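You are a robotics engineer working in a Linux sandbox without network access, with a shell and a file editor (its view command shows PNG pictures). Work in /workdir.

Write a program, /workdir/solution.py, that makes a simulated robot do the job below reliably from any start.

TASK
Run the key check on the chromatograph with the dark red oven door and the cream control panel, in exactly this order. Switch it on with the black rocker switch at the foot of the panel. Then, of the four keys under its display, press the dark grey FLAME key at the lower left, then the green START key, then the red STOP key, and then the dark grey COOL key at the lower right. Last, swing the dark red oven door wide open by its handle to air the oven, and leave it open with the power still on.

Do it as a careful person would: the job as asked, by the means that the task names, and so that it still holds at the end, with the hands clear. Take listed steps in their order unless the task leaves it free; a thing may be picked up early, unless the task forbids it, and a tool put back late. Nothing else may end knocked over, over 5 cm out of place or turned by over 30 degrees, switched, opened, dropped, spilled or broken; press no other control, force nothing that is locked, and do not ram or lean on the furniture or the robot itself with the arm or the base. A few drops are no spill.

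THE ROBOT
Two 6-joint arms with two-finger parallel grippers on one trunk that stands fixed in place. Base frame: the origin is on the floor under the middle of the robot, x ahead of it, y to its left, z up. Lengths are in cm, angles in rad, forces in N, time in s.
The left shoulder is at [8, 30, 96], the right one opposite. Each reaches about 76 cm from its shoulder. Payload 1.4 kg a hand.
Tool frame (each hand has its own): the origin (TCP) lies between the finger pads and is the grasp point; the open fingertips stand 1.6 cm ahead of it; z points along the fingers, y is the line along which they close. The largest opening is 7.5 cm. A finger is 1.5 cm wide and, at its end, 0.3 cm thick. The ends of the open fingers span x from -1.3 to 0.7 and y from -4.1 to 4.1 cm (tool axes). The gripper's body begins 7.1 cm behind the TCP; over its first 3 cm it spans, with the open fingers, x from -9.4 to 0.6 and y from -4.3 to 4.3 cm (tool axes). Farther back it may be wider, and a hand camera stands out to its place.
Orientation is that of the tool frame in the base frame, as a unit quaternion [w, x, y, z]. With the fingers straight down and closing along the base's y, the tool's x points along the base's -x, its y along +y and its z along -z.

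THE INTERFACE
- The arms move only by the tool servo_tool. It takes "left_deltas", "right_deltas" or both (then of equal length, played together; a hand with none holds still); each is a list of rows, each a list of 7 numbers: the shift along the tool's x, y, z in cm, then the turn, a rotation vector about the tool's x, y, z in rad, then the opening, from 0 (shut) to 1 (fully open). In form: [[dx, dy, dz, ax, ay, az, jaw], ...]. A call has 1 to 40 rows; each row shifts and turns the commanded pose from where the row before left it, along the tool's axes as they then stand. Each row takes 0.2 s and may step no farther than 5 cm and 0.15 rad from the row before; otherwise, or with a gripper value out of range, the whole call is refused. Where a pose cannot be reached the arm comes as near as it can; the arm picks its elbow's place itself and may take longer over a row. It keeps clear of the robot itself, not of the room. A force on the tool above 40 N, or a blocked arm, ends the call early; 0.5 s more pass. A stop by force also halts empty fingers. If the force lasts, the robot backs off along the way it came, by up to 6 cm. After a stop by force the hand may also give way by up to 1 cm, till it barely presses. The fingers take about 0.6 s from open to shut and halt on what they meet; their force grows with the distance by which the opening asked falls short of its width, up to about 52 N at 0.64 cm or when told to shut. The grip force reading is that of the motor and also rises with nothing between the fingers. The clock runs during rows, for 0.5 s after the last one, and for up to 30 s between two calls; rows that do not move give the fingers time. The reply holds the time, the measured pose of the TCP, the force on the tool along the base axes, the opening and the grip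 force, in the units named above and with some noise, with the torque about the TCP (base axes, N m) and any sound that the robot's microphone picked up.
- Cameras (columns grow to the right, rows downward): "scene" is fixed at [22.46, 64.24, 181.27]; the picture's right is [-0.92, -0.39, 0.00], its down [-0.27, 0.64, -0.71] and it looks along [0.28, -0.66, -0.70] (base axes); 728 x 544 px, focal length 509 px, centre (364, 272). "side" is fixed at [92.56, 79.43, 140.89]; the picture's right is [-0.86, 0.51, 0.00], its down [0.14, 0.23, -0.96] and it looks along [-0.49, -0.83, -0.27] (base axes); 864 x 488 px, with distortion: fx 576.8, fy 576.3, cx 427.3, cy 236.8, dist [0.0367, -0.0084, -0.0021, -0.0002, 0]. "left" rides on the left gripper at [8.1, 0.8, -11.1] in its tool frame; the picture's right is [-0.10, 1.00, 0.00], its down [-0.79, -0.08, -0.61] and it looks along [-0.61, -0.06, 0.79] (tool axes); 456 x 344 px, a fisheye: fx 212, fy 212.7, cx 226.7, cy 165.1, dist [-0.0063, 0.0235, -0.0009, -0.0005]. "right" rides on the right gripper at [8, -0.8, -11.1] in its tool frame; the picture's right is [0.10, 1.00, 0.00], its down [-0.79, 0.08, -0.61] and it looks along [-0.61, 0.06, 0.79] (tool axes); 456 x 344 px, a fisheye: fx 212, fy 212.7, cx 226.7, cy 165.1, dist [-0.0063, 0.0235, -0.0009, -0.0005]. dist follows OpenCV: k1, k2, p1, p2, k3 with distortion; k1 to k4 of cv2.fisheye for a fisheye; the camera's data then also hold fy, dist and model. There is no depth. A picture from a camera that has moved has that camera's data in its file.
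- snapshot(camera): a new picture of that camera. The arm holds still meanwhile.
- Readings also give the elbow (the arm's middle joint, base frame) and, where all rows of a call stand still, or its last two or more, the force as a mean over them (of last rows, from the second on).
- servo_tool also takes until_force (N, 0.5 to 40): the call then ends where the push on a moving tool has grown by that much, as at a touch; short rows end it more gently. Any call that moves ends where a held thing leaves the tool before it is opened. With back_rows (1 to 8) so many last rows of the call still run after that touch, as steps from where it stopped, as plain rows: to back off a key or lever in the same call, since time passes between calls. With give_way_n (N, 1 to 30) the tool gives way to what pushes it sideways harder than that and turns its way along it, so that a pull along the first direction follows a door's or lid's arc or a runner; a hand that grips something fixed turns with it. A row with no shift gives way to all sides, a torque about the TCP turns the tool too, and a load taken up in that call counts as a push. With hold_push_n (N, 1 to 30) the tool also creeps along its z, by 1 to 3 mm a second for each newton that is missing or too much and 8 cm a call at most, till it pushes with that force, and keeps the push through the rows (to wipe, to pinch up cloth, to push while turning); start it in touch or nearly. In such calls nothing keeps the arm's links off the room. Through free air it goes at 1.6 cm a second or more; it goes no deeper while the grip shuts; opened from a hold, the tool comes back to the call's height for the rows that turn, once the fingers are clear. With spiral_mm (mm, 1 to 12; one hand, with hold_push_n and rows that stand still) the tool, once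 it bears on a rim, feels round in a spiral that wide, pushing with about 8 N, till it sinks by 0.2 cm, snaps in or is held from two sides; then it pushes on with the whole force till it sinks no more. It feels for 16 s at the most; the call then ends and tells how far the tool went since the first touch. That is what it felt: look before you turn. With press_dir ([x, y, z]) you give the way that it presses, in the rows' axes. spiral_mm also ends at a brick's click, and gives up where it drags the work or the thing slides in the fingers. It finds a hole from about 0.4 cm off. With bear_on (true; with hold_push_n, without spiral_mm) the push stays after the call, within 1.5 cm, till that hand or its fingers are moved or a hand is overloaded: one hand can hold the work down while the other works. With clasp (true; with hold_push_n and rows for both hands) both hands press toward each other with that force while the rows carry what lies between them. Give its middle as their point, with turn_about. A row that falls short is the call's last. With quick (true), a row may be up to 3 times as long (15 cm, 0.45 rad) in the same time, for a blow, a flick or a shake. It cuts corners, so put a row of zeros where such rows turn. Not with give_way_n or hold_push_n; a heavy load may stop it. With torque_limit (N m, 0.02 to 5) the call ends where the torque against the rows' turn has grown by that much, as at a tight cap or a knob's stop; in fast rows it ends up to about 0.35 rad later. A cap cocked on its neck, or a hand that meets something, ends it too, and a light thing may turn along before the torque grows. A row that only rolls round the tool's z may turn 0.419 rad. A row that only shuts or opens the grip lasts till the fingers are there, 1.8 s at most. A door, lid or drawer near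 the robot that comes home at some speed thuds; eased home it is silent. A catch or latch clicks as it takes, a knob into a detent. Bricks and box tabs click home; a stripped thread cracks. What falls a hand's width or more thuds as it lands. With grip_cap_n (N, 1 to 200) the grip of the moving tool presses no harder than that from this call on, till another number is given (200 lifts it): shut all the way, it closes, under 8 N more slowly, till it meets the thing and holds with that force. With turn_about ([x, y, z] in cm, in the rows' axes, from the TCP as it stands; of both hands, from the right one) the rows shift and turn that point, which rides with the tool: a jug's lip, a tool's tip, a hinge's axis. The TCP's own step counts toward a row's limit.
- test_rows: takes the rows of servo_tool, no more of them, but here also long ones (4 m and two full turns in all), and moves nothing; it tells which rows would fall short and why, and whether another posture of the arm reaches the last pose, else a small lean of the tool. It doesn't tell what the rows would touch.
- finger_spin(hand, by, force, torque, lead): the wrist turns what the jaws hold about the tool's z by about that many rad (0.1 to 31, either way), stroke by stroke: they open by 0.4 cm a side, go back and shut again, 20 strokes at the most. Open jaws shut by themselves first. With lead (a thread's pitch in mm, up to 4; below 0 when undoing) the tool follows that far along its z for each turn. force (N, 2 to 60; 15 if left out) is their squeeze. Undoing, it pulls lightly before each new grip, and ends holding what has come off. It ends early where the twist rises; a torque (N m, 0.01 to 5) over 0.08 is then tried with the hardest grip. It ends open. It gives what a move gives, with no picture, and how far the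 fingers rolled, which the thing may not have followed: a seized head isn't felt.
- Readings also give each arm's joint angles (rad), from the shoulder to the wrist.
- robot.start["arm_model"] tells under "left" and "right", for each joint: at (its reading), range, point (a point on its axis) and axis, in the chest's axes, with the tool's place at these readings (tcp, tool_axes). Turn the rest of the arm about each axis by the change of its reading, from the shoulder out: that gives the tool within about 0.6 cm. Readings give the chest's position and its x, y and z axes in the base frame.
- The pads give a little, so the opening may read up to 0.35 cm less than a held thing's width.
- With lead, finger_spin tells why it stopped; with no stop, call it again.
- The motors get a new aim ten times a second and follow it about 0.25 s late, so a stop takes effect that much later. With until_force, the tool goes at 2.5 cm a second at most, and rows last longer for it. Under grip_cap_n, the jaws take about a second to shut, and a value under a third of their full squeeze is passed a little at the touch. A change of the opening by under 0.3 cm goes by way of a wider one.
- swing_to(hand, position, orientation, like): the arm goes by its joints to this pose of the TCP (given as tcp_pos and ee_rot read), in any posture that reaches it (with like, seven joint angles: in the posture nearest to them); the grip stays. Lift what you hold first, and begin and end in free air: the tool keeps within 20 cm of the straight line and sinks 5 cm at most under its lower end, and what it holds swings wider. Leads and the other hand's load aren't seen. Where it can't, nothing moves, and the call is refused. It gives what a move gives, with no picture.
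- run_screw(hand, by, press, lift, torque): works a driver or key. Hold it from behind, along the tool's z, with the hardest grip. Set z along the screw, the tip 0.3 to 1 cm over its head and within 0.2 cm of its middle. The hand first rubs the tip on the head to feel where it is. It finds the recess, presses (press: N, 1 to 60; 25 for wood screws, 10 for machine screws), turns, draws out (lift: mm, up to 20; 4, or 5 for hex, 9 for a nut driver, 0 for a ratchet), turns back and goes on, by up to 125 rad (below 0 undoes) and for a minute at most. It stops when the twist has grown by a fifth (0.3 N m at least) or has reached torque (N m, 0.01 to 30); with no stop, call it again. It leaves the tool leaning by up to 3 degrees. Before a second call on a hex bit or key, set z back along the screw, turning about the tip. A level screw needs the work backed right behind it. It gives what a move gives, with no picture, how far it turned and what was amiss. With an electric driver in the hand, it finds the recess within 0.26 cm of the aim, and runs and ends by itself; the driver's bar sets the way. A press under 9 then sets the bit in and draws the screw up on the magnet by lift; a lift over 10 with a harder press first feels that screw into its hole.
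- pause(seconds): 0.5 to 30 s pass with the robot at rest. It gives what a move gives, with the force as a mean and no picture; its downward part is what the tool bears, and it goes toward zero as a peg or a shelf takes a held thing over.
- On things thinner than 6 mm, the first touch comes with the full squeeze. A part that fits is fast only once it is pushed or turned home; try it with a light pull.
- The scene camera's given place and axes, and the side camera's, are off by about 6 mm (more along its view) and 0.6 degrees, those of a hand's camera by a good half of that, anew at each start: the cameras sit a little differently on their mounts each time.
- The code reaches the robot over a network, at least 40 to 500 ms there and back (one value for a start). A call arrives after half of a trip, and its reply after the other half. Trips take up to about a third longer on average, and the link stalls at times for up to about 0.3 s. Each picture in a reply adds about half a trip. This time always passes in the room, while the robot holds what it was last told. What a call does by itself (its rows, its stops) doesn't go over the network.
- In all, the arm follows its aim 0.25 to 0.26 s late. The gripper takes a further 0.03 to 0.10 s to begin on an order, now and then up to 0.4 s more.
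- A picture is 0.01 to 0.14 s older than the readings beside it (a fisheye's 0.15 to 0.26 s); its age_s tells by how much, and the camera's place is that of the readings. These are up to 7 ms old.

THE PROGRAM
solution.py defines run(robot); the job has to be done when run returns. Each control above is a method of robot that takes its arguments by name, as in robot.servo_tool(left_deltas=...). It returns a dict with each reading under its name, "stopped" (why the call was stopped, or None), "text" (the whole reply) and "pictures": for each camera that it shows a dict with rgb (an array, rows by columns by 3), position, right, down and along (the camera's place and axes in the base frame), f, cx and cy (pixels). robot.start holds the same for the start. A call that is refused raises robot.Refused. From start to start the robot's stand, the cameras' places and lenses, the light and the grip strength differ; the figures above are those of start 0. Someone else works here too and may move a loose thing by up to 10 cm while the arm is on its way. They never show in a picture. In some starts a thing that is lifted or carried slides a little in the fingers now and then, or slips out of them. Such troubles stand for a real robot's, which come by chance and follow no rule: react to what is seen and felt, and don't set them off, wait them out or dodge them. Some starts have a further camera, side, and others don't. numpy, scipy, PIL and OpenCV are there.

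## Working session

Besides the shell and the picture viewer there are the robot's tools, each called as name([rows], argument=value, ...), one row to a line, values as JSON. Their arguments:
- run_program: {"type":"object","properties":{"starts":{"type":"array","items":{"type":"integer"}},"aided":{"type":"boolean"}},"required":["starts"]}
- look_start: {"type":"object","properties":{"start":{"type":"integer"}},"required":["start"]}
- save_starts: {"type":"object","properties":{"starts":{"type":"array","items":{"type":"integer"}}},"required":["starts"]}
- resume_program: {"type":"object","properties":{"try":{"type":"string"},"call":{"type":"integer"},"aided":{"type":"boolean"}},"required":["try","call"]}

Start 0 reads:
time_s: 0.0
left_tcp_pos: [39.63, 30.12, 88.58]
left_ee_rot: [-0.002, 0.002, 1.0, 0.003]
left_contact_force: [0.4, 0.3, 0.1]
left_moment: [-0.02, -0.01, -0.01]
left_gripper_width: 7.51
left_finger_force: 0.0
left_joint angles: [0.0, 0.466, 0.0, 1.627, 1.052, 1.576, -0.003]
left_elbow: [19.9, 30.0, 119.6]
right_tcp_pos: [39.69, -29.84, 88.46]
right_ee_rot: [0.0, -0.003, 1.0, 0.004]
right_contact_force: [0.4, 0.6, -0.1]
right_moment: [0.02, -0.02, 0.04]
right_gripper_width: 7.51
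right_finger_force: 0.0
right_joint angles: [0.002, 0.468, 0.0, 1.628, 1.045, 1.564, -0.005]
right_elbow: [19.88, -30.02, 119.6]
chest position: [-0.01, -0.0, 96.0]
chest axes: [[1.0, 0.0, 0.0], [0.0, 1.0, 0.0], [0.0, 0.0, 1.0]]
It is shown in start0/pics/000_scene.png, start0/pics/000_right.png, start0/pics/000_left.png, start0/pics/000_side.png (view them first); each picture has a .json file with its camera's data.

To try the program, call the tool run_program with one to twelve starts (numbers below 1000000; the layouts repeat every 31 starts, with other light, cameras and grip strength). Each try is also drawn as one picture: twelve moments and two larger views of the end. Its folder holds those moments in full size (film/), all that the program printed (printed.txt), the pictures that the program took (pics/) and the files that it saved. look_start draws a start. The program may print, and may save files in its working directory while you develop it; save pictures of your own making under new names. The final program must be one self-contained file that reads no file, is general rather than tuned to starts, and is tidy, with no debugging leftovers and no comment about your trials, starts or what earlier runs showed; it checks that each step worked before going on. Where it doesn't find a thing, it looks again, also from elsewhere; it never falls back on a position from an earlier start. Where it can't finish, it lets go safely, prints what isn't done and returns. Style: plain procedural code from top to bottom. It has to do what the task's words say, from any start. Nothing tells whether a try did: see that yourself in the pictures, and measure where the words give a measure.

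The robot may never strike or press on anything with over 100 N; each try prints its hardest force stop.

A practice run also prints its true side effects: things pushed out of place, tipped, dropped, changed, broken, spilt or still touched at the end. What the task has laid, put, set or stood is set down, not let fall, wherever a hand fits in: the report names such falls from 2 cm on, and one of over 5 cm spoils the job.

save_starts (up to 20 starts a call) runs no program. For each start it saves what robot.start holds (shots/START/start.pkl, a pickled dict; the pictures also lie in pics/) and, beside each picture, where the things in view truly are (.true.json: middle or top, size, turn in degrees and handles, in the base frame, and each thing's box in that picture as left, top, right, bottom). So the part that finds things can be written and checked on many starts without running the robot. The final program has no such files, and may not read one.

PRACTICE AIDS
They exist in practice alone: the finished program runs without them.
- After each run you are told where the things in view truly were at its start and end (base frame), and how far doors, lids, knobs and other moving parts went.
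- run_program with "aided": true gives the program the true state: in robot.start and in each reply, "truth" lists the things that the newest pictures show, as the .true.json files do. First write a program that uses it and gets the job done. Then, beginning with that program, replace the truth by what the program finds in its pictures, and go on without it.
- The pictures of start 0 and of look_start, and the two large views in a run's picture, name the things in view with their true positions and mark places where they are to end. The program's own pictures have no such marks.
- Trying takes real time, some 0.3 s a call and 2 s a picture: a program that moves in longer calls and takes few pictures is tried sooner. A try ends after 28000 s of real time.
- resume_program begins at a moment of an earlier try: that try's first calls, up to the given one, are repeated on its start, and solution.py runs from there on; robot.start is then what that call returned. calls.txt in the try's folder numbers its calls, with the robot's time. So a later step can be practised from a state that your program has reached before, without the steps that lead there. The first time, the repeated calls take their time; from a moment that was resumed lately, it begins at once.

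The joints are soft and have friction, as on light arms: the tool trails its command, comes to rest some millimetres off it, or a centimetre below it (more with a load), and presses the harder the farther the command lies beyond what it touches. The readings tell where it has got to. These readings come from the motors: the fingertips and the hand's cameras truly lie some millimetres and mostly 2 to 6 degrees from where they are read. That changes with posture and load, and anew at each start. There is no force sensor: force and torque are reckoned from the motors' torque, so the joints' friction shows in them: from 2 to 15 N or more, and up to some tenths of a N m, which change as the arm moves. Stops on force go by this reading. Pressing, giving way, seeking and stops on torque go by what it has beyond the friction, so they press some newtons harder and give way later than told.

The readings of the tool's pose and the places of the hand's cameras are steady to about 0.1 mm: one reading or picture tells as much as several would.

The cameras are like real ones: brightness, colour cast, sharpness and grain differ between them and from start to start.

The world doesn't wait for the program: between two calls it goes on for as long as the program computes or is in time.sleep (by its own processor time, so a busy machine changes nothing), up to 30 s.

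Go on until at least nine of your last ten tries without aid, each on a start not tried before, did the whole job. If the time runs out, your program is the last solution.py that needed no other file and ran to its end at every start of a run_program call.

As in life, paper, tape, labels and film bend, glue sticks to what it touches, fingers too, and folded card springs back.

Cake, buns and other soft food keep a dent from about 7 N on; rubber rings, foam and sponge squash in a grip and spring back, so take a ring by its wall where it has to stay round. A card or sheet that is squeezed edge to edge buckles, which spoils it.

```bash
cd /workdir; ls -laR . | head -50; cat start0/pics/*.json; nproc; free -g; python3 -c "import cv2, scipy, numpy; print(cv2.__version__, scipy.__version__, numpy.__version__)"
```

```text
.:
total 16
drwxr-xr-x  4 agent agent 4096 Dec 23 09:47 .
drwxr-xr-x 22 root  root  4096 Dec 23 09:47 ..
drwxr-xr-x  2 agent agent 4096 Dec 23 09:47 pics
drwxr-xr-x  3 agent agent 4096 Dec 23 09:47 start0

./pics:
total 8
drwxr-xr-x 2 agent agent 4096 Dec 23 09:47 .
drwxr-xr-x 4 agent agent 4096 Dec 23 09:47 ..

./start0:
total 12
drwxr-xr-x 3 agent agent 4096 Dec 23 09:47 .
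drwxr-xr-x 4 agent agent 4096 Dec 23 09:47 ..
drwxr-xr-x 2 agent agent 4096 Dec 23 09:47 pics

./start0/pics:
total 1760
drwxr-xr-x 2 agent agent   4096 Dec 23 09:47 .
drwxr-xr-x 3 agent agent   4096 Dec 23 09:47 ..
-rw-r--r-- 1 agent agent    271 Jan  1  1970 000_left.json
-rw-r--r-- 1 agent agent 234155 Jan  1  1970 000_left.png
-rw-r--r-- 1 agent agent    272 Jan  1  1970 000_right.json
-rw-r--r-- 1 agent agent 261254 Jan  1  1970 000_right.png
-rw-r--r-- 1 agent agent    197 Jan  1  1970 000_scene.json
-rw-r--r-- 1 agent agent 590487 Jan  1  1970 000_scene.png
-rw-r--r-- 1 agent agent    273 Jan  1  1970 000_side.json
-rw-r--r-- 1 agent agent 679993 Jan  1  1970 000_side.png
{"position": [31.66, 30.91, 99.67], "right": [0.099, 0.995, 0.0075], "down": [0.789, -0.0831, 0.6087], "along": [0.6064, -0.0544, -0.7934], "f": 212.0, "cx": 226.7, "cy": 165.1, "fy": 212.7, "dist": [-0.0063, 0.0235, -0.0009, -0.0005], "model": "fisheye", "age_s": 0.225}{"position": [31.66, -30.83, 99.55], "right": [-0.1053, 0.9944, 0.01], "down": [0.7868, 0.0772, 0.6124], "along": [0.6082, 0.0722, -0.7905], "f": 212.0, "cx": 226.7, "cy": 165.1, "fy": 212.7, "dist": [-0.0063, 0.0235, -0.0009, -0.0005], "model": "fisheye", "age_s": 0.172}{"position": [22.46, 64.24, 181.27], "right": [-0.9196, -0.3928, 0.0], "down": [-0.2747, 0.6431, -0.7148], "along": [0.2807, -0.6574, -0.6993], "f": 508.7, "cx": 364.0, "cy": 272.0, "age_s": 0.024}{"position": [92.56, 79.43, 140.89], "right": [-0.8591, 0.5119, 0.0], "down": [0.1361, 0.2285, -0.964], "along": [-0.4934, -0.8281, -0.266], "f": 576.8, "cx": 427.3, "cy": 236.8, "fy": 576.3, "dist": [0.0367, -0.0084, -0.0021, -0.0002, 0], "model": "radial", "age_s": 0.04}2
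               total        used        free      shared  buff/cache   available
Mem:               3           0           3           0           0           3
Swap:              0           0           0
4.12.0 1.16.1 2.3.5
```

View /workdir/start0/pics/000_scene.png

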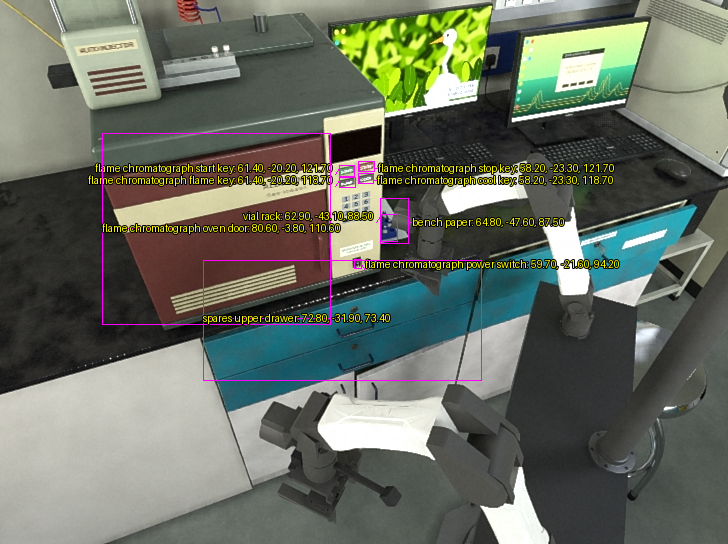

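View /workdir/start0/pics/000_right.png

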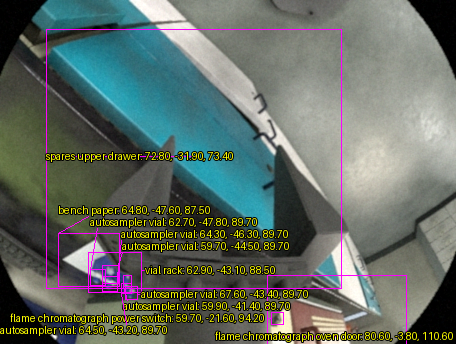

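View /workdir/start0/pics/000_left.png

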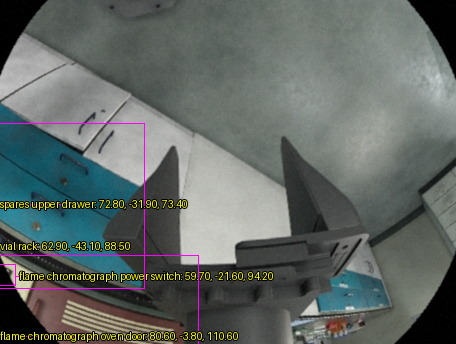

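View /workdir/start0/pics/000_side.png

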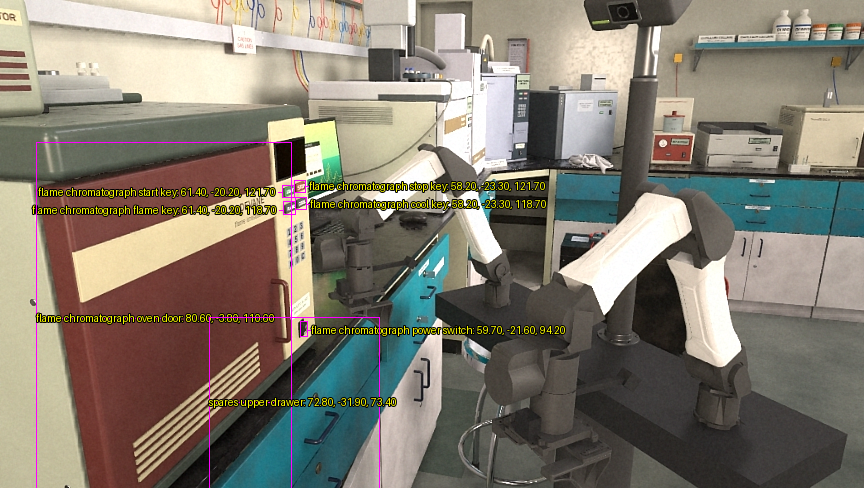

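save_starts(starts=[0,1,2,3,4,5,6,7,8,9,10,11,12,13,14,15,16,17,18,19])

```text
shots/0: start.pkl, pics/000_scene.true.json, pics/000_right.true.json, pics/000_left.true.json, pics/000_side.true.json
shots/1: start.pkl, pics/000_scene.true.json, pics/000_right.true.json, pics/000_left.true.json, pics/000_side.true.json
shots/2: start.pkl, pics/000_scene.true.json, pics/000_right.true.json, pics/000_left.true.json, pics/000_side.true.json
shots/3: start.pkl, pics/000_scene.true.json, pics/000_right.true.json, pics/000_left.true.json, pics/000_side.true.json
shots/4: start.pkl, pics/000_scene.true.json, pics/000_right.true.json, pics/000_left.true.json, pics/000_side.true.json
shots/5: start.pkl, pics/000_scene.true.json, pics/000_right.true.json, pics/000_left.true.json, pics/000_side.true.json
shots/6: start.pkl, pics/000_scene.true.json, pics/000_right.true.json, pics/000_left.true.json, pics/000_side.true.json
shots/7: start.pkl, pics/000_scene.true.json, pics/000_right.true.json, pics/000_left.true.json, pics/000_side.true.json
shots/8: start.pkl, pics/000_scene.true.json, pics/000_right.true.json, pics/000_left.true.json, pics/000_side.true.json
shots/9: start.pkl, pics/000_scene.true.json, pics/000_right.true.json, pics/000_left.true.json, pics/000_side.true.json
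shots/10: start.pkl, pics/000_scene.true.json, pics/000_right.true.json, pics/000_left.true.json, pics/000_side.true.json
shots/11: start.pkl, pics/000_scene.true.json, pics/000_right.true.json, pics/000_left.true.json, pics/000_side.true.json
shots/12: start.pkl, pics/000_scene.true.json, pics/000_right.true.json, pics/000_left.true.json, pics/000_side.true.json
shots/13: start.pkl, pics/000_scene.true.json, pics/000_right.true.json, pics/000_left.true.json, pics/000_side.true.json
shots/14: start.pkl, pics/000_scene.true.json, pics/000_right.true.json, pics/000_left.true.json, pics/000_side.true.json
shots/15: start.pkl, pics/000_scene.true.json, pics/000_right.true.json, pics/000_left.true.json, pics/000_side.true.json
shots/16: start.pkl, pics/000_scene.true.json, pics/000_right.true.json, pics/000_left.true.json, pics/000_side.true.json
shots/17: start.pkl, pics/000_scene.true.json, pics/000_right.true.json, pics/000_left.true.json, pics/000_side.true.json
shots/18: start.pkl, pics/000_scene.true.json, pics/000_right.true.json, pics/000_left.true.json, pics/000_side.true.json
shots/19: start.pkl, pics/000_scene.true.json, pics/000_right.true.json, pics/000_left.true.json, pics/000_side.true.json
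```

```bash
cd /workdir; ls -R . | head -80
```

```text
.:
pics
shots
start0

./pics:

./shots:
0
1
10
11
12
13
14
15
16
17
18
19
2
3
4
5
6
7
8
9

./shots/0:
pics
start.pkl

./shots/0/pics:
000_left.json
000_left.png
000_left.true.json
000_right.json
000_right.png
000_right.true.json
000_scene.json
000_scene.png
000_scene.true.json
000_side.json
000_side.png
000_side.true.json

./shots/1:
pics
start.pkl

./shots/1/pics:
000_left.json
000_left.png
000_left.true.json
000_right.json
000_right.png
000_right.true.json
000_scene.json
000_scene.png
000_scene.true.json
000_side.json
000_side.png
000_side.true.json

./shots/10:
pics
start.pkl

./shots/10/pics:
000_left.json
000_left.png
000_left.true.json
000_right.json
000_right.png
000_right.true.json
000_scene.json
000_scene.png
000_scene.true.json
000_side.json
```

save_starts(starts=[20,21,22,23,24,25,26,27,28,29,30])

```text
shots/20: start.pkl, pics/000_scene.true.json, pics/000_right.true.json, pics/000_left.true.json, pics/000_side.true.json
shots/21: start.pkl, pics/000_scene.true.json, pics/000_right.true.json, pics/000_left.true.json, pics/000_side.true.json
shots/22: start.pkl, pics/000_scene.true.json, pics/000_right.true.json, pics/000_left.true.json, pics/000_side.true.json
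shots/23: start.pkl, pics/000_scene.true.json, pics/000_right.true.json, pics/000_left.true.json, pics/000_side.true.json
shots/24: start.pkl, pics/000_scene.true.json, pics/000_right.true.json, pics/000_left.true.json, pics/000_side.true.json
shots/25: start.pkl, pics/000_scene.true.json, pics/000_right.true.json, pics/000_left.true.json, pics/000_side.true.json
shots/26: start.pkl, pics/000_scene.true.json, pics/000_right.true.json, pics/000_left.true.json, pics/000_side.true.json
shots/27: start.pkl, pics/000_scene.true.json, pics/000_right.true.json, pics/000_left.true.json, pics/000_side.true.json
shots/28: start.pkl, pics/000_scene.true.json, pics/000_right.true.json, pics/000_left.true.json, pics/000_side.true.json
shots/29: start.pkl, pics/000_scene.true.json, pics/000_right.true.json, pics/000_left.true.json, pics/000_side.true.json
shots/30: start.pkl, pics/000_scene.true.json, pics/000_right.true.json, pics/000_left.true.json, pics/000_side.true.json
```

```bash
cd /workdir; cat shots/0/pics/000_scene.true.json; echo; python3 -c "
import pickle
s=pickle.load(open('shots/0/start.pkl','rb'))
for k,v in s.items():
    if k=='pictures':
        for c,p in v.items(): print(c,{a:(b if a!='rgb' else b.shape) for a,b in p.items()})
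    else: print(k,repr(v))
"
```

```text
{"time_s": 0.0, "things": [{"name": "flame chromatograph power switch", "centre": [59.7, -21.6, 94.2], "handles": [[59.3, -21.2, 95.1]], "moves": "turns", "axis": [0.71, 0.71, 0.0], "pivot": [60.0, -22.0, 94.3], "now": -0.0, "shut_open": [0.0, 20.0], "box": [354, 259, 361, 268]}, {"name": "flame chromatograph flame key", "centre": [61.4, -20.2, 118.7], "handles": [[61.2, -20.0, 118.7]], "moves": "slides", "axis": [0.71, -0.71, 0.0], "now": -0.0, "shut_open": [0.0, 0.2], "box": [339, 177, 355, 187]}, {"name": "flame chromatograph start key", "centre": [61.4, -20.2, 121.7], "handles": [[61.2, -20.0, 121.7]], "moves": "slides", "axis": [0.71, -0.71, 0.0], "now": -0.0, "shut_open": [0.0, 0.2], "box": [339, 165, 354, 176]}, {"name": "flame chromatograph stop key", "centre": [58.2, -23.3, 121.7], "handles": [[58.1, -23.1, 121.7]], "moves": "slides", "axis": [0.71, -0.71, 0.0], "now": -0.0, "shut_open": [0.0, 0.2], "box": [358, 161, 374, 171]}, {"name": "flame chromatograph cool key", "centre": [58.2, -23.3, 118.7], "handles": [[58.1, -23.1, 118.7]], "moves": "slides", "axis": [0.71, -0.71, 0.0], "now": -0.0, "shut_open": [0.0, 0.2], "box": [358, 173, 373, 183]}, {"name": "flame chromatograph oven door", "centre": [80.6, -3.8, 110.6], "handles": [[65.0, -13.4, 101.8]], "moves": "turns", "axis": [0.0, 0.0, -1.0], "pivot": [93.9, 11.7, 87.5], "now": 0.0, "shut_open": [0.0, 105.0], "box": [102, 133, 330, 324]}, {"name": "autosampler vial", "centre": [59.9, -41.4, 89.7], "size": [1.2, 1.1, 3.2], "yaw": -135.0, "tilt": 0, "foot_top_z": [88.0, 91.3]}, {"name": "autosampler vial", "centre": [59.7, -44.5, 89.7], "size": [1.2, 1.1, 3.2], "yaw": -135.0, "tilt": 0, "foot_top_z": [88.0, 91.3]}, {"name": "vial rack", "centre": [62.9, -43.1, 88.5], "size":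 [8.8, 8.8, 2.0], "yaw": -138.0, "tilt": 0, "foot_top_z": [87.5, 89.5], "box": [380, 214, 397, 241]}, {"name": "autosampler vial", "centre": [64.5, -43.2, 89.7], "size": [1.2, 1.1, 3.2], "yaw": -135.0, "tilt": 0, "foot_top_z": [88.0, 91.3]}, {"name": "autosampler vial", "centre": [62.7, -47.8, 89.7], "size": [1.2, 1.1, 3.2], "yaw": -135.0, "tilt": 0, "foot_top_z": [88.0, 91.3]}, {"name": "autosampler vial", "centre": [64.3, -46.3, 89.7], "size": [1.2, 1.1, 3.2], "yaw": -135.0, "tilt": 0, "foot_top_z": [88.0, 91.3]}, {"name": "bench paper", "centre": [64.8, -47.6, 87.5], "corners": [[76.0, -51.0, 87.5], [62.6, -36.1, 87.5], [53.7, -44.2, 87.6], [67.1, -59.0, 87.5]], "top_z": 87.6, "own_corners": [[62.6, -36.1, 87.5], [53.7, -44.2, 87.6], [67.1, -59.0, 87.5], [76.0, -51.0, 87.5]], "lies_open": 1.0, "box": [380, 198, 408, 243]}, {"name": "autosampler vial", "centre": [67.6, -43.4, 89.7], "size": [1.2, 1.1, 3.2], "yaw": -135.0, "tilt": 0, "foot_top_z": [88.0, 91.3]}, {"name": "spares upper drawer", "centre": [72.8, -31.9, 73.4], "handles": [[57.3, -16.5, 74.4]], "moves": "slides", "axis": [-0.71, 0.71, 0.0], "now": 0.0, "shut_open": [0.0, 36.0], "box": [203, 260, 481, 380]}]}
stopped None
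text 'time_s: 0.0\nleft_tcp_pos: [39.63, 30.12, 88.58]\nleft_ee_rot: [-0.002, 0.002, 1.0, 0.003]\nleft_contact_force: [0.4, 0.3, 0.1]\nleft_moment: [-0.02, -0.01, -0.01]\nleft_gripper_width: 7.51\nleft_finger_force: 0.0\nleft_joint angles: [0.0, 0.466, 0.0, 1.627, 1.052, 1.576, -0.003]\nleft_elbow: [19.9, 30.0, 119.6]\nright_tcp_pos: [39.69, -29.84, 88.46]\nright_ee_rot: [0.0, -0.003, 1.0, 0.004]\nright_contact_force: [0.4, 0.6, -0.1]\nright_moment: [0.02, -0.02, 0.04]\nright_gripper_width: 7.51\nright_finger_force: 0.0\nright_joint angles: [0.002, 0.468, 0.0, 1.628, 1.045, 1.564, -0.005]\nright_elbow: [19.88, -30.02, 119.6]\nchest position: [-0.01, -0.0, 96.0]\nchest axes: [[1.0, 0.0, 0.0], [0.0, 1.0, 0.0], [0.0, 0.0, 1.0]]'
time_s 0.0
left_tcp_pos [39.63, 30.12, 88.58]
left_ee_rot [-0.002, 0.002, 1.0, 0.003]
left_contact_force [0.4, 0.3, 0.1]
left_moment [-0.02, -0.01, -0.01]
left_gripper_width 7.51
left_finger_force 0.0
left_joint angles [0.0, 0.466, 0.0, 1.627, 1.052, 1.576, -0.003]
left_elbow [19.9, 30.0, 119.6]
right_tcp_pos [39.69, -29.84, 88.46]
right_ee_rot [0.0, -0.003, 1.0, 0.004]
right_contact_force [0.4, 0.6, -0.1]
right_moment [0.02, -0.02, 0.04]
right_gripper_width 7.51
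right_finger_force 0.0
right_joint angles [0.002, 0.468, 0.0, 1.628, 1.045, 1.564, -0.005]
right_elbow [19.88, -30.02, 119.6]
chest position [-0.01, -0.0, 96.0]
chest axes [[1.0, 0.0, 0.0], [0.0, 1.0, 0.0], [0.0, 0.0, 1.0]]
scene {'position': array([ 22.46,  64.24, 181.27]), 'right': array([-0.9196, -0.3928,  0.    ]), 'down': array([-0.2747,  0.6431, -0.7148]), 'along': array([ 0.2807, -0.6574, -0.6993]), 'f': 508.7, 'cx': 364.0, 'cy': 272.0, 'age_s': 0.024, 'rgb': (544, 728, 3)}
right {'position': array([ 31.66, -30.83,  99.55]), 'right': array([-0.1053,  0.9944,  0.01  ]), 'down': array([0.7868, 0.0772, 0.6124]), 'along': array([ 0.6082,  0.0722, -0.7905]), 'f': 212.0, 'cx': 226.7, 'cy': 165.1, 'fy': 212.7, 'dist': array([-0.0063,  0.0235, -0.0009, -0.0005]), 'model': 'fisheye', 'age_s': 0.172, 'rgb': (344, 456, 3)}
left {'position': array([31.66, 30.91, 99.67]), 'right': array([0.099 , 0.995 , 0.0075]), 'down': array([ 0.789 , -0.0831,  0.6087]), 'along': array([ 0.6064, -0.0544, -0.7934]), 'f': 212.0, 'cx': 226.7, 'cy': 165.1, 'fy': 212.7, 'dist': array([-0.0063,  0.0235, -0.0009, -0.0005]), 'model': 'fisheye', 'age_s': 0.225, 'rgb': (344, 456, 3)}
side {'position': array([ 92.56,  79.43, 140.89]), 'right': array([-0.8591,  0.5119,  0.    ]), 'down': array([ 0.1361,  0.2285, -0.964 ]), 'along': array([-0.4934, -0.8281, -0.266 ]), 'f': 576.8, 'cx': 427.3, 'cy': 236.8, 'fy': 576.3, 'dist': array([ 0.0367, -0.0084, -0.0021, -0.0002,  0.    ]), 'model': 'radial', 'age_s': 0.04, 'rgb': (488, 864, 3)}
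arm_model {'left': {'at': [-0.00052, 0.46618, 0.0, 1.62612, 1.05191, 1.57551, -0.00367], 'range': [[-2.58309, 3.01942], [-1.53589, 2.05949], [0.0, 0.0], [0.03491, 3.05433], [-1.53589, 1.53589], [0.03491, 3.10669], [-2.05949, 2.05949]], 'point': [[6.0, 30.0, -4.09], [8.0, 30.0, 0.0], [8.0, 30.0, 0.0], [19.87, 30.01, 23.58], [44.1, 30.02, 16.58], [48.03, 30.02, 9.17], [44.07, 30.04, 5.65]], 'axis': [[0.0, 0.0, -1.0], [-0.0006, 1.0, 0.0], [0.0, 0.0, 0.0], [-0.0006, 1.0, 0.0], [-0.0006, 1.0, 0.0], [1.0, 0.0006, -0.0027], [0.0027, -0.0048, 1.0]], 'slides': [False, False, False, False, False, False, False], 'tcp': [39.63, 30.11, -7.44], 'tool_axes': [[-1.0, 0.003, 0.0027], [0.0031, 1.0, 0.0048], [-0.0027, 0.0048, -1.0]]}, 'right': {'at': [0.00175, 0.46775, 0.0, 1.62804, 1.04563, 1.56399, -0.00506], 'range': [[-2.58309, 3.01942], [-1.53589, 2.05949], [0.0, 0.0], [0.03491, 3.05433], [-1.53589, 1.53589], [0.03491, 3.10669], [-2.05949, 2.05949]], 'point': [[6.0, -30.0, -4.09], [8.0, -29.99, 0.0], [8.0, -29.99, 0.0], [19.9, -29.97, 23.56], [44.11, -29.93, 16.48], [48.06, -29.93, 9.08], [44.11, -29.91, 5.55]], 'axis': [[0.0, 0.0, 1.0], [-0.0017, 1.0, 0.0], [0.0, 0.0, 0.0], [-0.0017, 1.0, 0.0], [-0.0017, 1.0, 0.0], [-1.0, -0.0017, -0.0002], [0.0002, 0.0068, -1.0]], 'slides': [False, False, False, False, False, False, False], 'tcp': [39.71, -29.85, -7.55], 'tool_axes': [[-1.0, -0.0067, -0.0002], [-0.0067, 1.0, 0.0068], [0.0002, 0.0068, -1.0]]}}
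```

```bash
cd /workdir; cat > t1.py <<'E'
import json,pickle,numpy as np,glob
for i in range(31):
    s=pickle.load(open(f'shots/{i}/start.pkl','rb'))
    T={}
    for f in glob.glob(f'shots/{i}/pics/*.true.json'):
        for t in json.load(open(f))['things']: T[t['name']]=t
    g=lambda n:T.get('flame chromatograph '+n)
    k=g('start key');d=g('oven door');p=g('power switch')
    print(i,list(s['pictures']), 'start',k['handles'][0],'ang',round(np.degrees(np.arctan2(k['axis'][1],k['axis'][0]))),'sw',p['handles'][0],p['now'],'h',d['handles'][0],'piv',d['pivot'],d['now'],d['shut_open'],'cam',s['pictures']['scene']['position'],s['pictures']['scene']['f'], s['left_tcp_pos'],s['right_tcp_pos'])
    print('    ',[n for n in T if 'flame' not in n])
E
python3 t1.py
python3 - <<'E'
import cv2,numpy as np
for j,r in enumerate([range(0,12),range(12,24),range(24,31)]):
    ims=[cv2.resize(cv2.imread(f'/workdir/shots/{i}/pics/000_scene.png'),(485,362),interpolation=cv2.INTER_AREA) for i in r]
    for im,i in zip(ims,r): cv2.putText(im,str(i),(5,25),0,0.9,(0,255,255),2)
    while len(ims)%4: ims.append(ims[0]*0)
    cv2.imwrite(f'/tmp/m{j}.png',np.vstack([np.hstack(ims[k:k+4]) for k in range(0,len(ims),4)]))
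E
```

```text
0 ['scene', 'right', 'left', 'side'] start [61.2, -20.0, 121.7] ang -45 sw [59.3, -21.2, 95.1] -0.0 h [65.0, -13.4, 101.8] piv [93.9, 11.7, 87.5] 0.0 [0.0, 105.0] cam [ 22.46  64.24 181.27] 508.7 [39.63, 30.12, 88.58] [39.69, -29.84, 88.46]
     ['autosampler vial', 'vial rack', 'bench paper', 'spares upper drawer']
1 ['scene', 'right', 'left', 'side'] start [61.2, -12.9, 121.7] ang -45 sw [59.3, -14.2, 95.1] -0.0 h [65.0, -6.3, 101.8] piv [93.9, 18.8, 87.5] 0.0 [0.0, 105.0] cam [ 34.77  71.51 185.12] 558.7 [39.8, 30.2, 88.52] [30.58, -30.23, 88.43]
     ['autosampler vial', 'vial rack', 'bench paper', 'mouse mat']
2 ['scene', 'right', 'left', 'side'] start [64.7, -16.5, 121.7] ang -45 sw [62.8, -17.7, 95.1] -0.0 h [68.5, -9.8, 101.8] piv [97.4, 15.3, 87.5] 0.0 [0.0, 105.0] cam [ 23.43  87.32 211.8 ] 730.6 [39.33, 29.79, 88.79] [39.32, -29.96, 88.47]
     ['autosampler vial', 'vial rack', 'bench paper', 'spares upper drawer']
3 ['scene', 'right', 'left', 'side'] start [61.2, -20.0, 121.7] ang -45 sw [59.3, -21.2, 95.1] -0.0 h [65.0, -13.4, 101.8] piv [93.9, 11.7, 87.5] 0.0 [0.0, 105.0] cam [ 61.24  77.95 169.01] 559.1 [39.85, 30.06, 88.51] [39.73, -29.98, 88.46]
     ['autosampler vial', 'vial rack', 'bench paper', 'spares upper drawer']
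4 ['scene', 'right', 'left', 'side'] start [61.2, -12.9, 121.7] ang -45 sw [59.3, -14.2, 95.1] -0.0 h [65.0, -6.3, 101.8] piv [93.9, 18.8, 87.5] 0.0 [0.0, 105.0] cam [  7.5   50.91 192.23] 602.9 [39.72, 30.25, 88.57] [30.68, -30.23, 88.43]
     ['autosampler vial', 'vial rack', 'bench paper', 'mouse mat', 'spares upper drawer']
5 ['scene', 'right', 'left', 'side'] start [64.7, -16.5, 121.7] ang -45 sw [62.8, -17.7, 95.1] -0.0 h [68.5, -9.8, 101.8] piv [97.4, 15.3, 87.5] 0.0 [0.0, 105.0] cam [ 15.18  66.98 177.74] 527.2 [39.82, 30.05, 88.55] [39.68, -29.96, 88.47]
     ['vial rack', 'autosampler vial', 'bench paper', 'spares upper drawer']
6 ['scene', 'right', 'left', 'side'] start [61.2, -20.0, 121.7] ang -45 sw [59.3, -21.2, 95.1] -0.0 h [65.0, -13.4, 101.8] piv [93.9, 11.7, 87.5] 0.0 [0.0, 105.0] cam [ 44.15  99.94 199.54] 747.3 [39.73, 29.97, 88.55] [39.91, -30.0, 88.5]
     ['autosampler vial', 'vial rack', 'bench paper', 'spares upper drawer']
7 ['scene', 'right', 'left', 'side'] start [61.2, -12.9, 121.7] ang -45 sw [59.3, -14.2, 95.1] -0.0 h [65.0, -6.3, 101.8] piv [93.9, 18.8, 87.5] 0.0 [0.0, 105.0] cam [ 29.15  71.21 184.44] 557.0 [39.86, 30.29, 88.52] [30.69, -30.26, 88.4]
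     ['autosampler vial', 'vial rack', 'bench paper', 'mouse mat']
8 ['scene', 'right', 'left', 'side'] start [68.2, -20.0, 121.7] ang -45 sw [66.4, -21.2, 95.1] -0.0 h [72.1, -13.4, 101.8] piv [101.0, 11.7, 87.5] 0.0 [0.0, 105.0] cam [  6.09  73.93 210.13] 688.7 [39.61, 30.28, 89.19] [40.01, -30.25, 88.93]
     ['autosampler vial', 'vial rack', 'bench paper', 'spares upper drawer']
9 ['scene', 'right', 'left', 'side'] start [61.2, -20.0, 121.7] ang -45 sw [59.3, -21.2, 95.1] -0.0 h [65.0, -13.4, 101.8] piv [93.9, 11.7, 87.5] 0.0 [0.0, 105.0] cam [  1.23  95.79 190.86] 712.8 [39.81, 29.94, 88.58] [39.78, -29.75, 88.43]
     ['autosampler vial', 'vial rack', 'bench paper', 'spares upper drawer']
10 ['scene', 'right', 'left', 'side'] start [61.2, -12.9, 121.7] ang -45 sw [59.3, -14.2, 95.1] -0.0 h [65.0, -6.3, 101.8] piv [93.9, 18.8, 87.5] 0.0 [0.0, 105.0] cam [ 27.53  75.81 179.15] 555.2 [39.94, 30.11, 88.58] [30.68, -29.81, 88.44]
     ['autosampler vial', 'vial rack', 'bench paper', 'mouse mat', 'spares upper drawer']
11 ['scene', 'right', 'left', 'side'] start [64.7, -16.5, 121.7] ang -45 sw [62.8, -17.7, 95.1] -0.0 h [68.5, -9.8, 101.8] piv [97.4, 15.3, 87.5] 0.0 [0.0, 105.0] cam [ 11.17  77.   162.68] 532.7 [39.4, 30.28, 89.11] [39.83, -30.0, 88.45]
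     ['autosampler vial', 'vial rack', 'bench paper', 'spares upper drawer']
12 ['scene', 'right', 'left', 'side'] start [61.2, -20.0, 121.7] ang -45 sw [59.3, -21.2, 95.1] -0.0 h [65.0, -13.4, 101.8] piv [93.9, 11.7, 87.5] 0.0 [0.0, 105.0] cam [  8.86  65.09 173.45] 518.6 [39.7, 29.98, 88.53] [39.83, -29.94, 88.47]
     ['autosampler vial', 'vial rack', 'bench paper', 'spares upper drawer']
13 ['scene', 'right', 'left', 'side'] start [61.2, -12.9, 121.7] ang -45 sw [59.3, -14.2, 95.1] -0.0 h [65.0, -6.3, 101.8] piv [93.9, 18.8, 87.5] 0.0 [0.0, 105.0] cam [ 12.12  55.03 191.45] 586.2 [39.76, 30.31, 88.53] [30.65, -29.76, 88.44]
     ['autosampler vial', 'vial rack', 'bench paper', 'mouse mat', 'spares upper drawer']
14 ['scene', 'right', 'left', 'side'] start [64.7, -16.5, 121.7] ang -45 sw [62.8, -17.7, 95.1] -0.0 h [68.5, -9.8, 101.8] piv [97.4, 15.3, 87.5] 0.0 [0.0, 105.0] cam [ 46.88  83.77 167.1 ] 584.8 [39.93, 30.05, 88.48] [39.78, -29.95, 88.45]
     ['autosampler vial', 'vial rack', 'bench paper', 'spares upper drawer']
15 ['scene', 'right', 'left', 'side'] start [61.2, -12.9, 121.7] ang -45 sw [59.3, -14.2, 95.1] -0.0 h [65.0, -6.3, 101.8] piv [93.9, 18.8, 87.5] 0.0 [0.0, 105.0] cam [ -8.87  73.96 214.35] 747.3 [39.8, 30.13, 88.56] [30.63, -30.24, 88.41]
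     ['autosampler vial', 'vial rack', 'bench paper', 'mouse mat']
16 ['scene', 'right', 'left', 'side'] start [64.7, -16.5, 121.7] ang -45 sw [62.8, -17.7, 95.1] -0.0 h [68.5, -9.8, 101.8] piv [97.4, 15.3, 87.5] 0.0 [0.0, 105.0] cam [ 69.66  70.7  179.81] 532.0 [39.83, 30.1, 88.49] [39.71, -29.99, 88.44]
     ['vial rack', 'autosampler vial', 'bench paper', 'spares upper drawer']
17 ['scene', 'right', 'left', 'side'] start [61.2, -12.9, 121.7] ang -45 sw [59.3, -14.2, 95.1] -0.0 h [65.0, -6.3, 101.8] piv [93.9, 18.8, 87.5] 0.0 [0.0, 105.0] cam [ 39.48  86.83 218.54] 747.3 [39.38, 30.13, 88.84] [30.53, -30.14, 88.42]
     ['vial rack', 'bench paper', 'mouse mat']
18 ['scene', 'right', 'left', 'side'] start [68.2, -20.0, 121.7] ang -45 sw [66.4, -21.2, 95.1] -0.0 h [72.1, -13.4, 101.8] piv [101.0, 11.7, 87.5] 0.0 [0.0, 105.0] cam [ 64.67 109.33 182.49] 747.3 [39.73, 30.14, 88.47] [39.37, -29.96, 88.42]
     ['vial rack', 'autosampler vial', 'bench paper', 'spares upper drawer']
19 ['scene', 'right', 'left', 'side'] start [61.2, -12.9, 121.7] ang -45 sw [59.3, -14.2, 95.1] -0.0 h [65.0, -6.3, 101.8] piv [93.9, 18.8, 87.5] 0.0 [0.0, 105.0] cam [ 28.11  75.66 179.43] 558.8 [39.94, 29.71, 88.64] [30.84, -29.76, 88.48]
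     ['vial rack', 'autosampler vial', 'bench paper', 'mouse mat', 'spares upper drawer']
20 ['scene', 'right', 'left', 'side'] start [64.7, -16.5, 121.7] ang -45 sw [62.8, -17.7, 95.1] -0.0 h [68.5, -9.8, 101.8] piv [97.4, 15.3, 87.5] 0.0 [0.0, 105.0] cam [ 23.4   79.9  166.45] 527.9 [39.74, 29.87, 88.52] [39.85, -29.93, 88.51]
     ['autosampler vial', 'vial rack', 'bench paper', 'spares upper drawer']
21 ['scene', 'right', 'left', 'side'] start [61.2, -12.9, 121.7] ang -45 sw [59.3, -14.2, 95.1] -0.0 h [65.0, -6.3, 101.8] piv [93.9, 18.8, 87.5] 0.0 [0.0, 105.0] cam [ 13.69  64.   185.89] 569.8 [39.81, 30.31, 88.68] [30.36, -30.24, 88.5]
     ['autosampler vial', 'vial rack', 'bench paper', 'mouse mat']
22 ['scene', 'right', 'left', 'side'] start [68.2, -20.0, 121.7] ang -45 sw [66.4, -21.2, 95.1] -0.0 h [72.1, -13.4, 101.8] piv [101.0, 11.7, 87.5] 0.0 [0.0, 105.0] cam [ 19.66  77.82 212.78] 683.2 [39.82, 30.24, 88.6] [39.81, -30.3, 88.44]
     ['autosampler vial', 'vial rack', 'bench paper', 'spares upper drawer']
23 ['scene', 'right', 'left', 'side'] start [68.2, -20.0, 121.7] ang -45 sw [66.4, -21.2, 95.1] -0.0 h [72.1, -13.4, 101.8] piv [101.0, 11.7, 87.5] 0.0 [0.0, 105.0] cam [ 12.2   72.89 213.47] 688.7 [39.83, 30.07, 88.49] [39.71, -29.98, 88.46]
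     ['autosampler vial', 'vial rack', 'bench paper', 'spares upper drawer']
24 ['scene', 'right', 'left', 'side'] start [68.2, -20.0, 121.7] ang -45 sw [66.4, -21.2, 95.1] -0.0 h [72.1, -13.4, 101.8] piv [101.0, 11.7, 87.5] 0.0 [0.0, 105.0] cam [ 43.97  54.74 190.99] 518.9 [39.8, 30.06, 88.46] [39.52, -29.99, 88.45]
     ['autosampler vial', 'vial rack', 'bench paper', 'spares upper drawer']
25 ['scene', 'right', 'left', 'side'] start [64.7, -16.5, 121.7] ang -45 sw [62.8, -17.7, 95.1] -0.0 h [68.5, -9.8, 101.8] piv [97.4, 15.3, 87.5] 0.0 [0.0, 105.0] cam [ 49.08  59.15 192.8 ] 546.8 [39.72, 30.14, 88.51] [39.72, -29.96, 88.46]
     ['autosampler vial', 'vial rack', 'bench paper', 'spares upper drawer']
26 ['scene', 'right', 'left', 'side'] start [64.7, -16.5, 121.7] ang -45 sw [62.8, -17.7, 95.1] -0.0 h [68.5, -9.8, 101.8] piv [97.4, 15.3, 87.5] 0.0 [0.0, 105.0] cam [  3.68  71.53 216.73] 747.3 [39.79, 30.25, 88.61] [39.73, -30.08, 88.46]
     ['autosampler vial', 'vial rack', 'bench paper', 'spares upper drawer']
27 ['scene', 'right', 'left', 'side'] start [64.7, -16.5, 121.7] ang -45 sw [62.8, -17.7, 95.1] -0.0 h [68.5, -9.8, 101.8] piv [97.4, 15.3, 87.5] 0.0 [0.0, 105.0] cam [ 22.74  65.8  182.54] 525.2 [39.7, 30.07, 88.43] [39.86, -29.97, 88.45]
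     ['autosampler vial', 'vial rack', 'bench paper', 'spares upper drawer']
28 ['scene', 'right', 'left', 'side'] start [64.7, -16.5, 121.7] ang -45 sw [62.8, -17.7, 95.1] -0.0 h [68.5, -9.8, 101.8] piv [97.4, 15.3, 87.5] 0.0 [0.0, 105.0] cam [ 50.6   81.05 171.11] 569.0 [39.3, 30.09, 88.92] [39.75, -29.99, 88.47]
     ['autosampler vial', 'vial rack', 'bench paper', 'spares upper drawer']
29 ['scene', 'right', 'left', 'side'] start [64.7, -16.5, 121.7] ang -45 sw [62.8, -17.7, 95.1] -0.0 h [68.5, -9.8, 101.8] piv [97.4, 15.3, 87.5] 0.0 [0.0, 105.0] cam [ 20.14  81.1  162.59] 527.8 [39.73, 30.34, 88.56] [39.7, -30.0, 88.47]
     ['autosampler vial', 'vial rack', 'bench paper', 'spares upper drawer']
30 ['scene', 'right', 'left', 'side'] start [68.2, -20.0, 121.7] ang -45 sw [66.4, -21.2, 95.1] -0.0 h [72.1, -13.4, 101.8] piv [101.0, 11.7, 87.5] 0.0 [0.0, 105.0] cam [ 16.93  82.07 208.04] 678.1 [39.26, 30.12, 88.88] [39.8, -29.95, 88.46]
     ['autosampler vial', 'vial rack', 'bench paper', 'spares upper drawer']
```

View /tmp/m0.png

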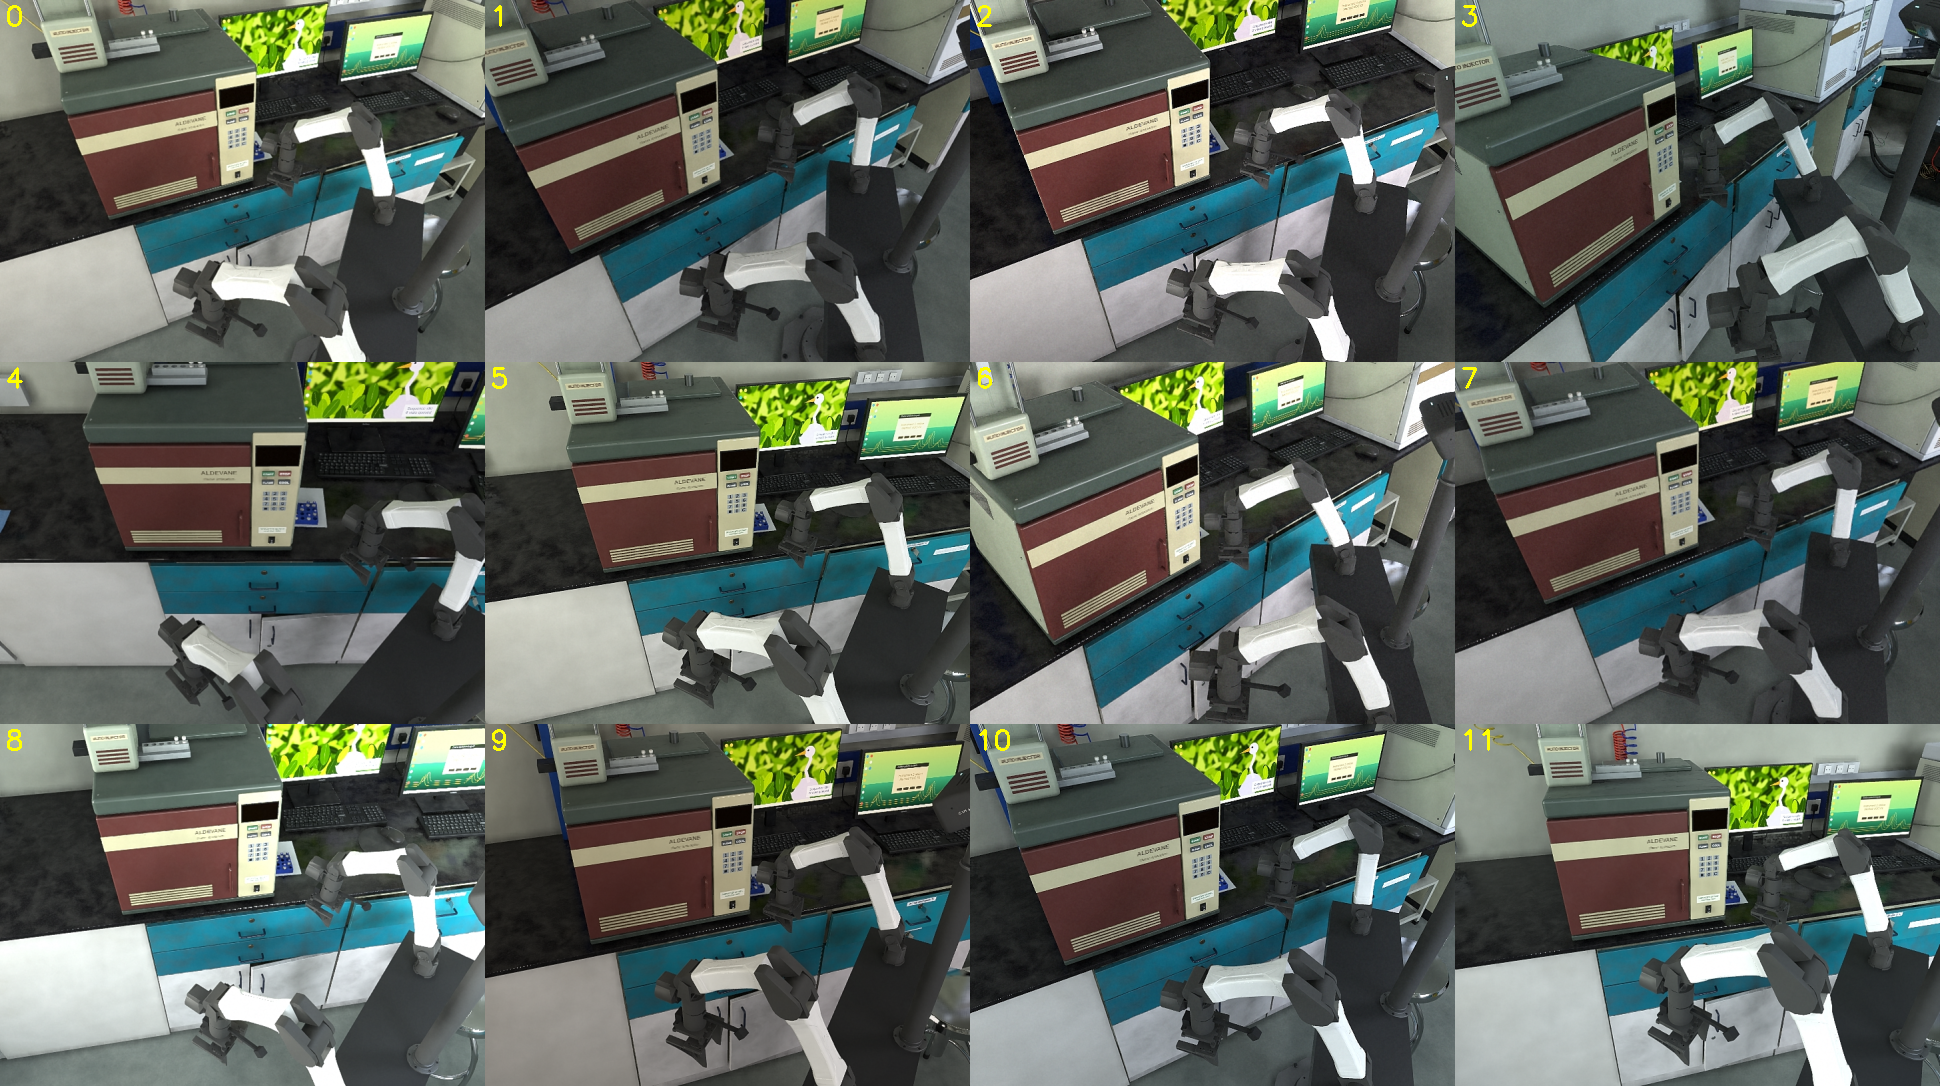

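```bash
cd /workdir; python3 - <<'E'
import cv2,numpy as np,json
ims=[]
for i in [4,11,8,29]:
    im=cv2.imread(f'/workdir/shots/{i}/pics/000_scene.png')
    T={t['name']:t for t in json.load(open(f'shots/{i}/pics/000_scene.true.json'))['things']}
    b=T['flame chromatograph start key']['box']
    x,y=b[0]-60,b[1]-70
    ims.append(cv2.resize(im[y:y+200,x:x+110],None,fx=4.5,fy=4.5,interpolation=cv2.INTER_CUBIC))
cv2.imwrite('/tmp/z.png',np.hstack(ims))
ims=[cv2.resize(cv2.imread(f'/workdir/shots/{i}/pics/000_side.png'),(485,274),interpolation=cv2.INTER_AREA) for i in range(16)]
cv2.imwrite(f'/tmp/s.png',np.vstack([np.hstack(ims[k:k+4]) for k in range(0,len(ims),4)]))
E
```

```text
(no output)
```

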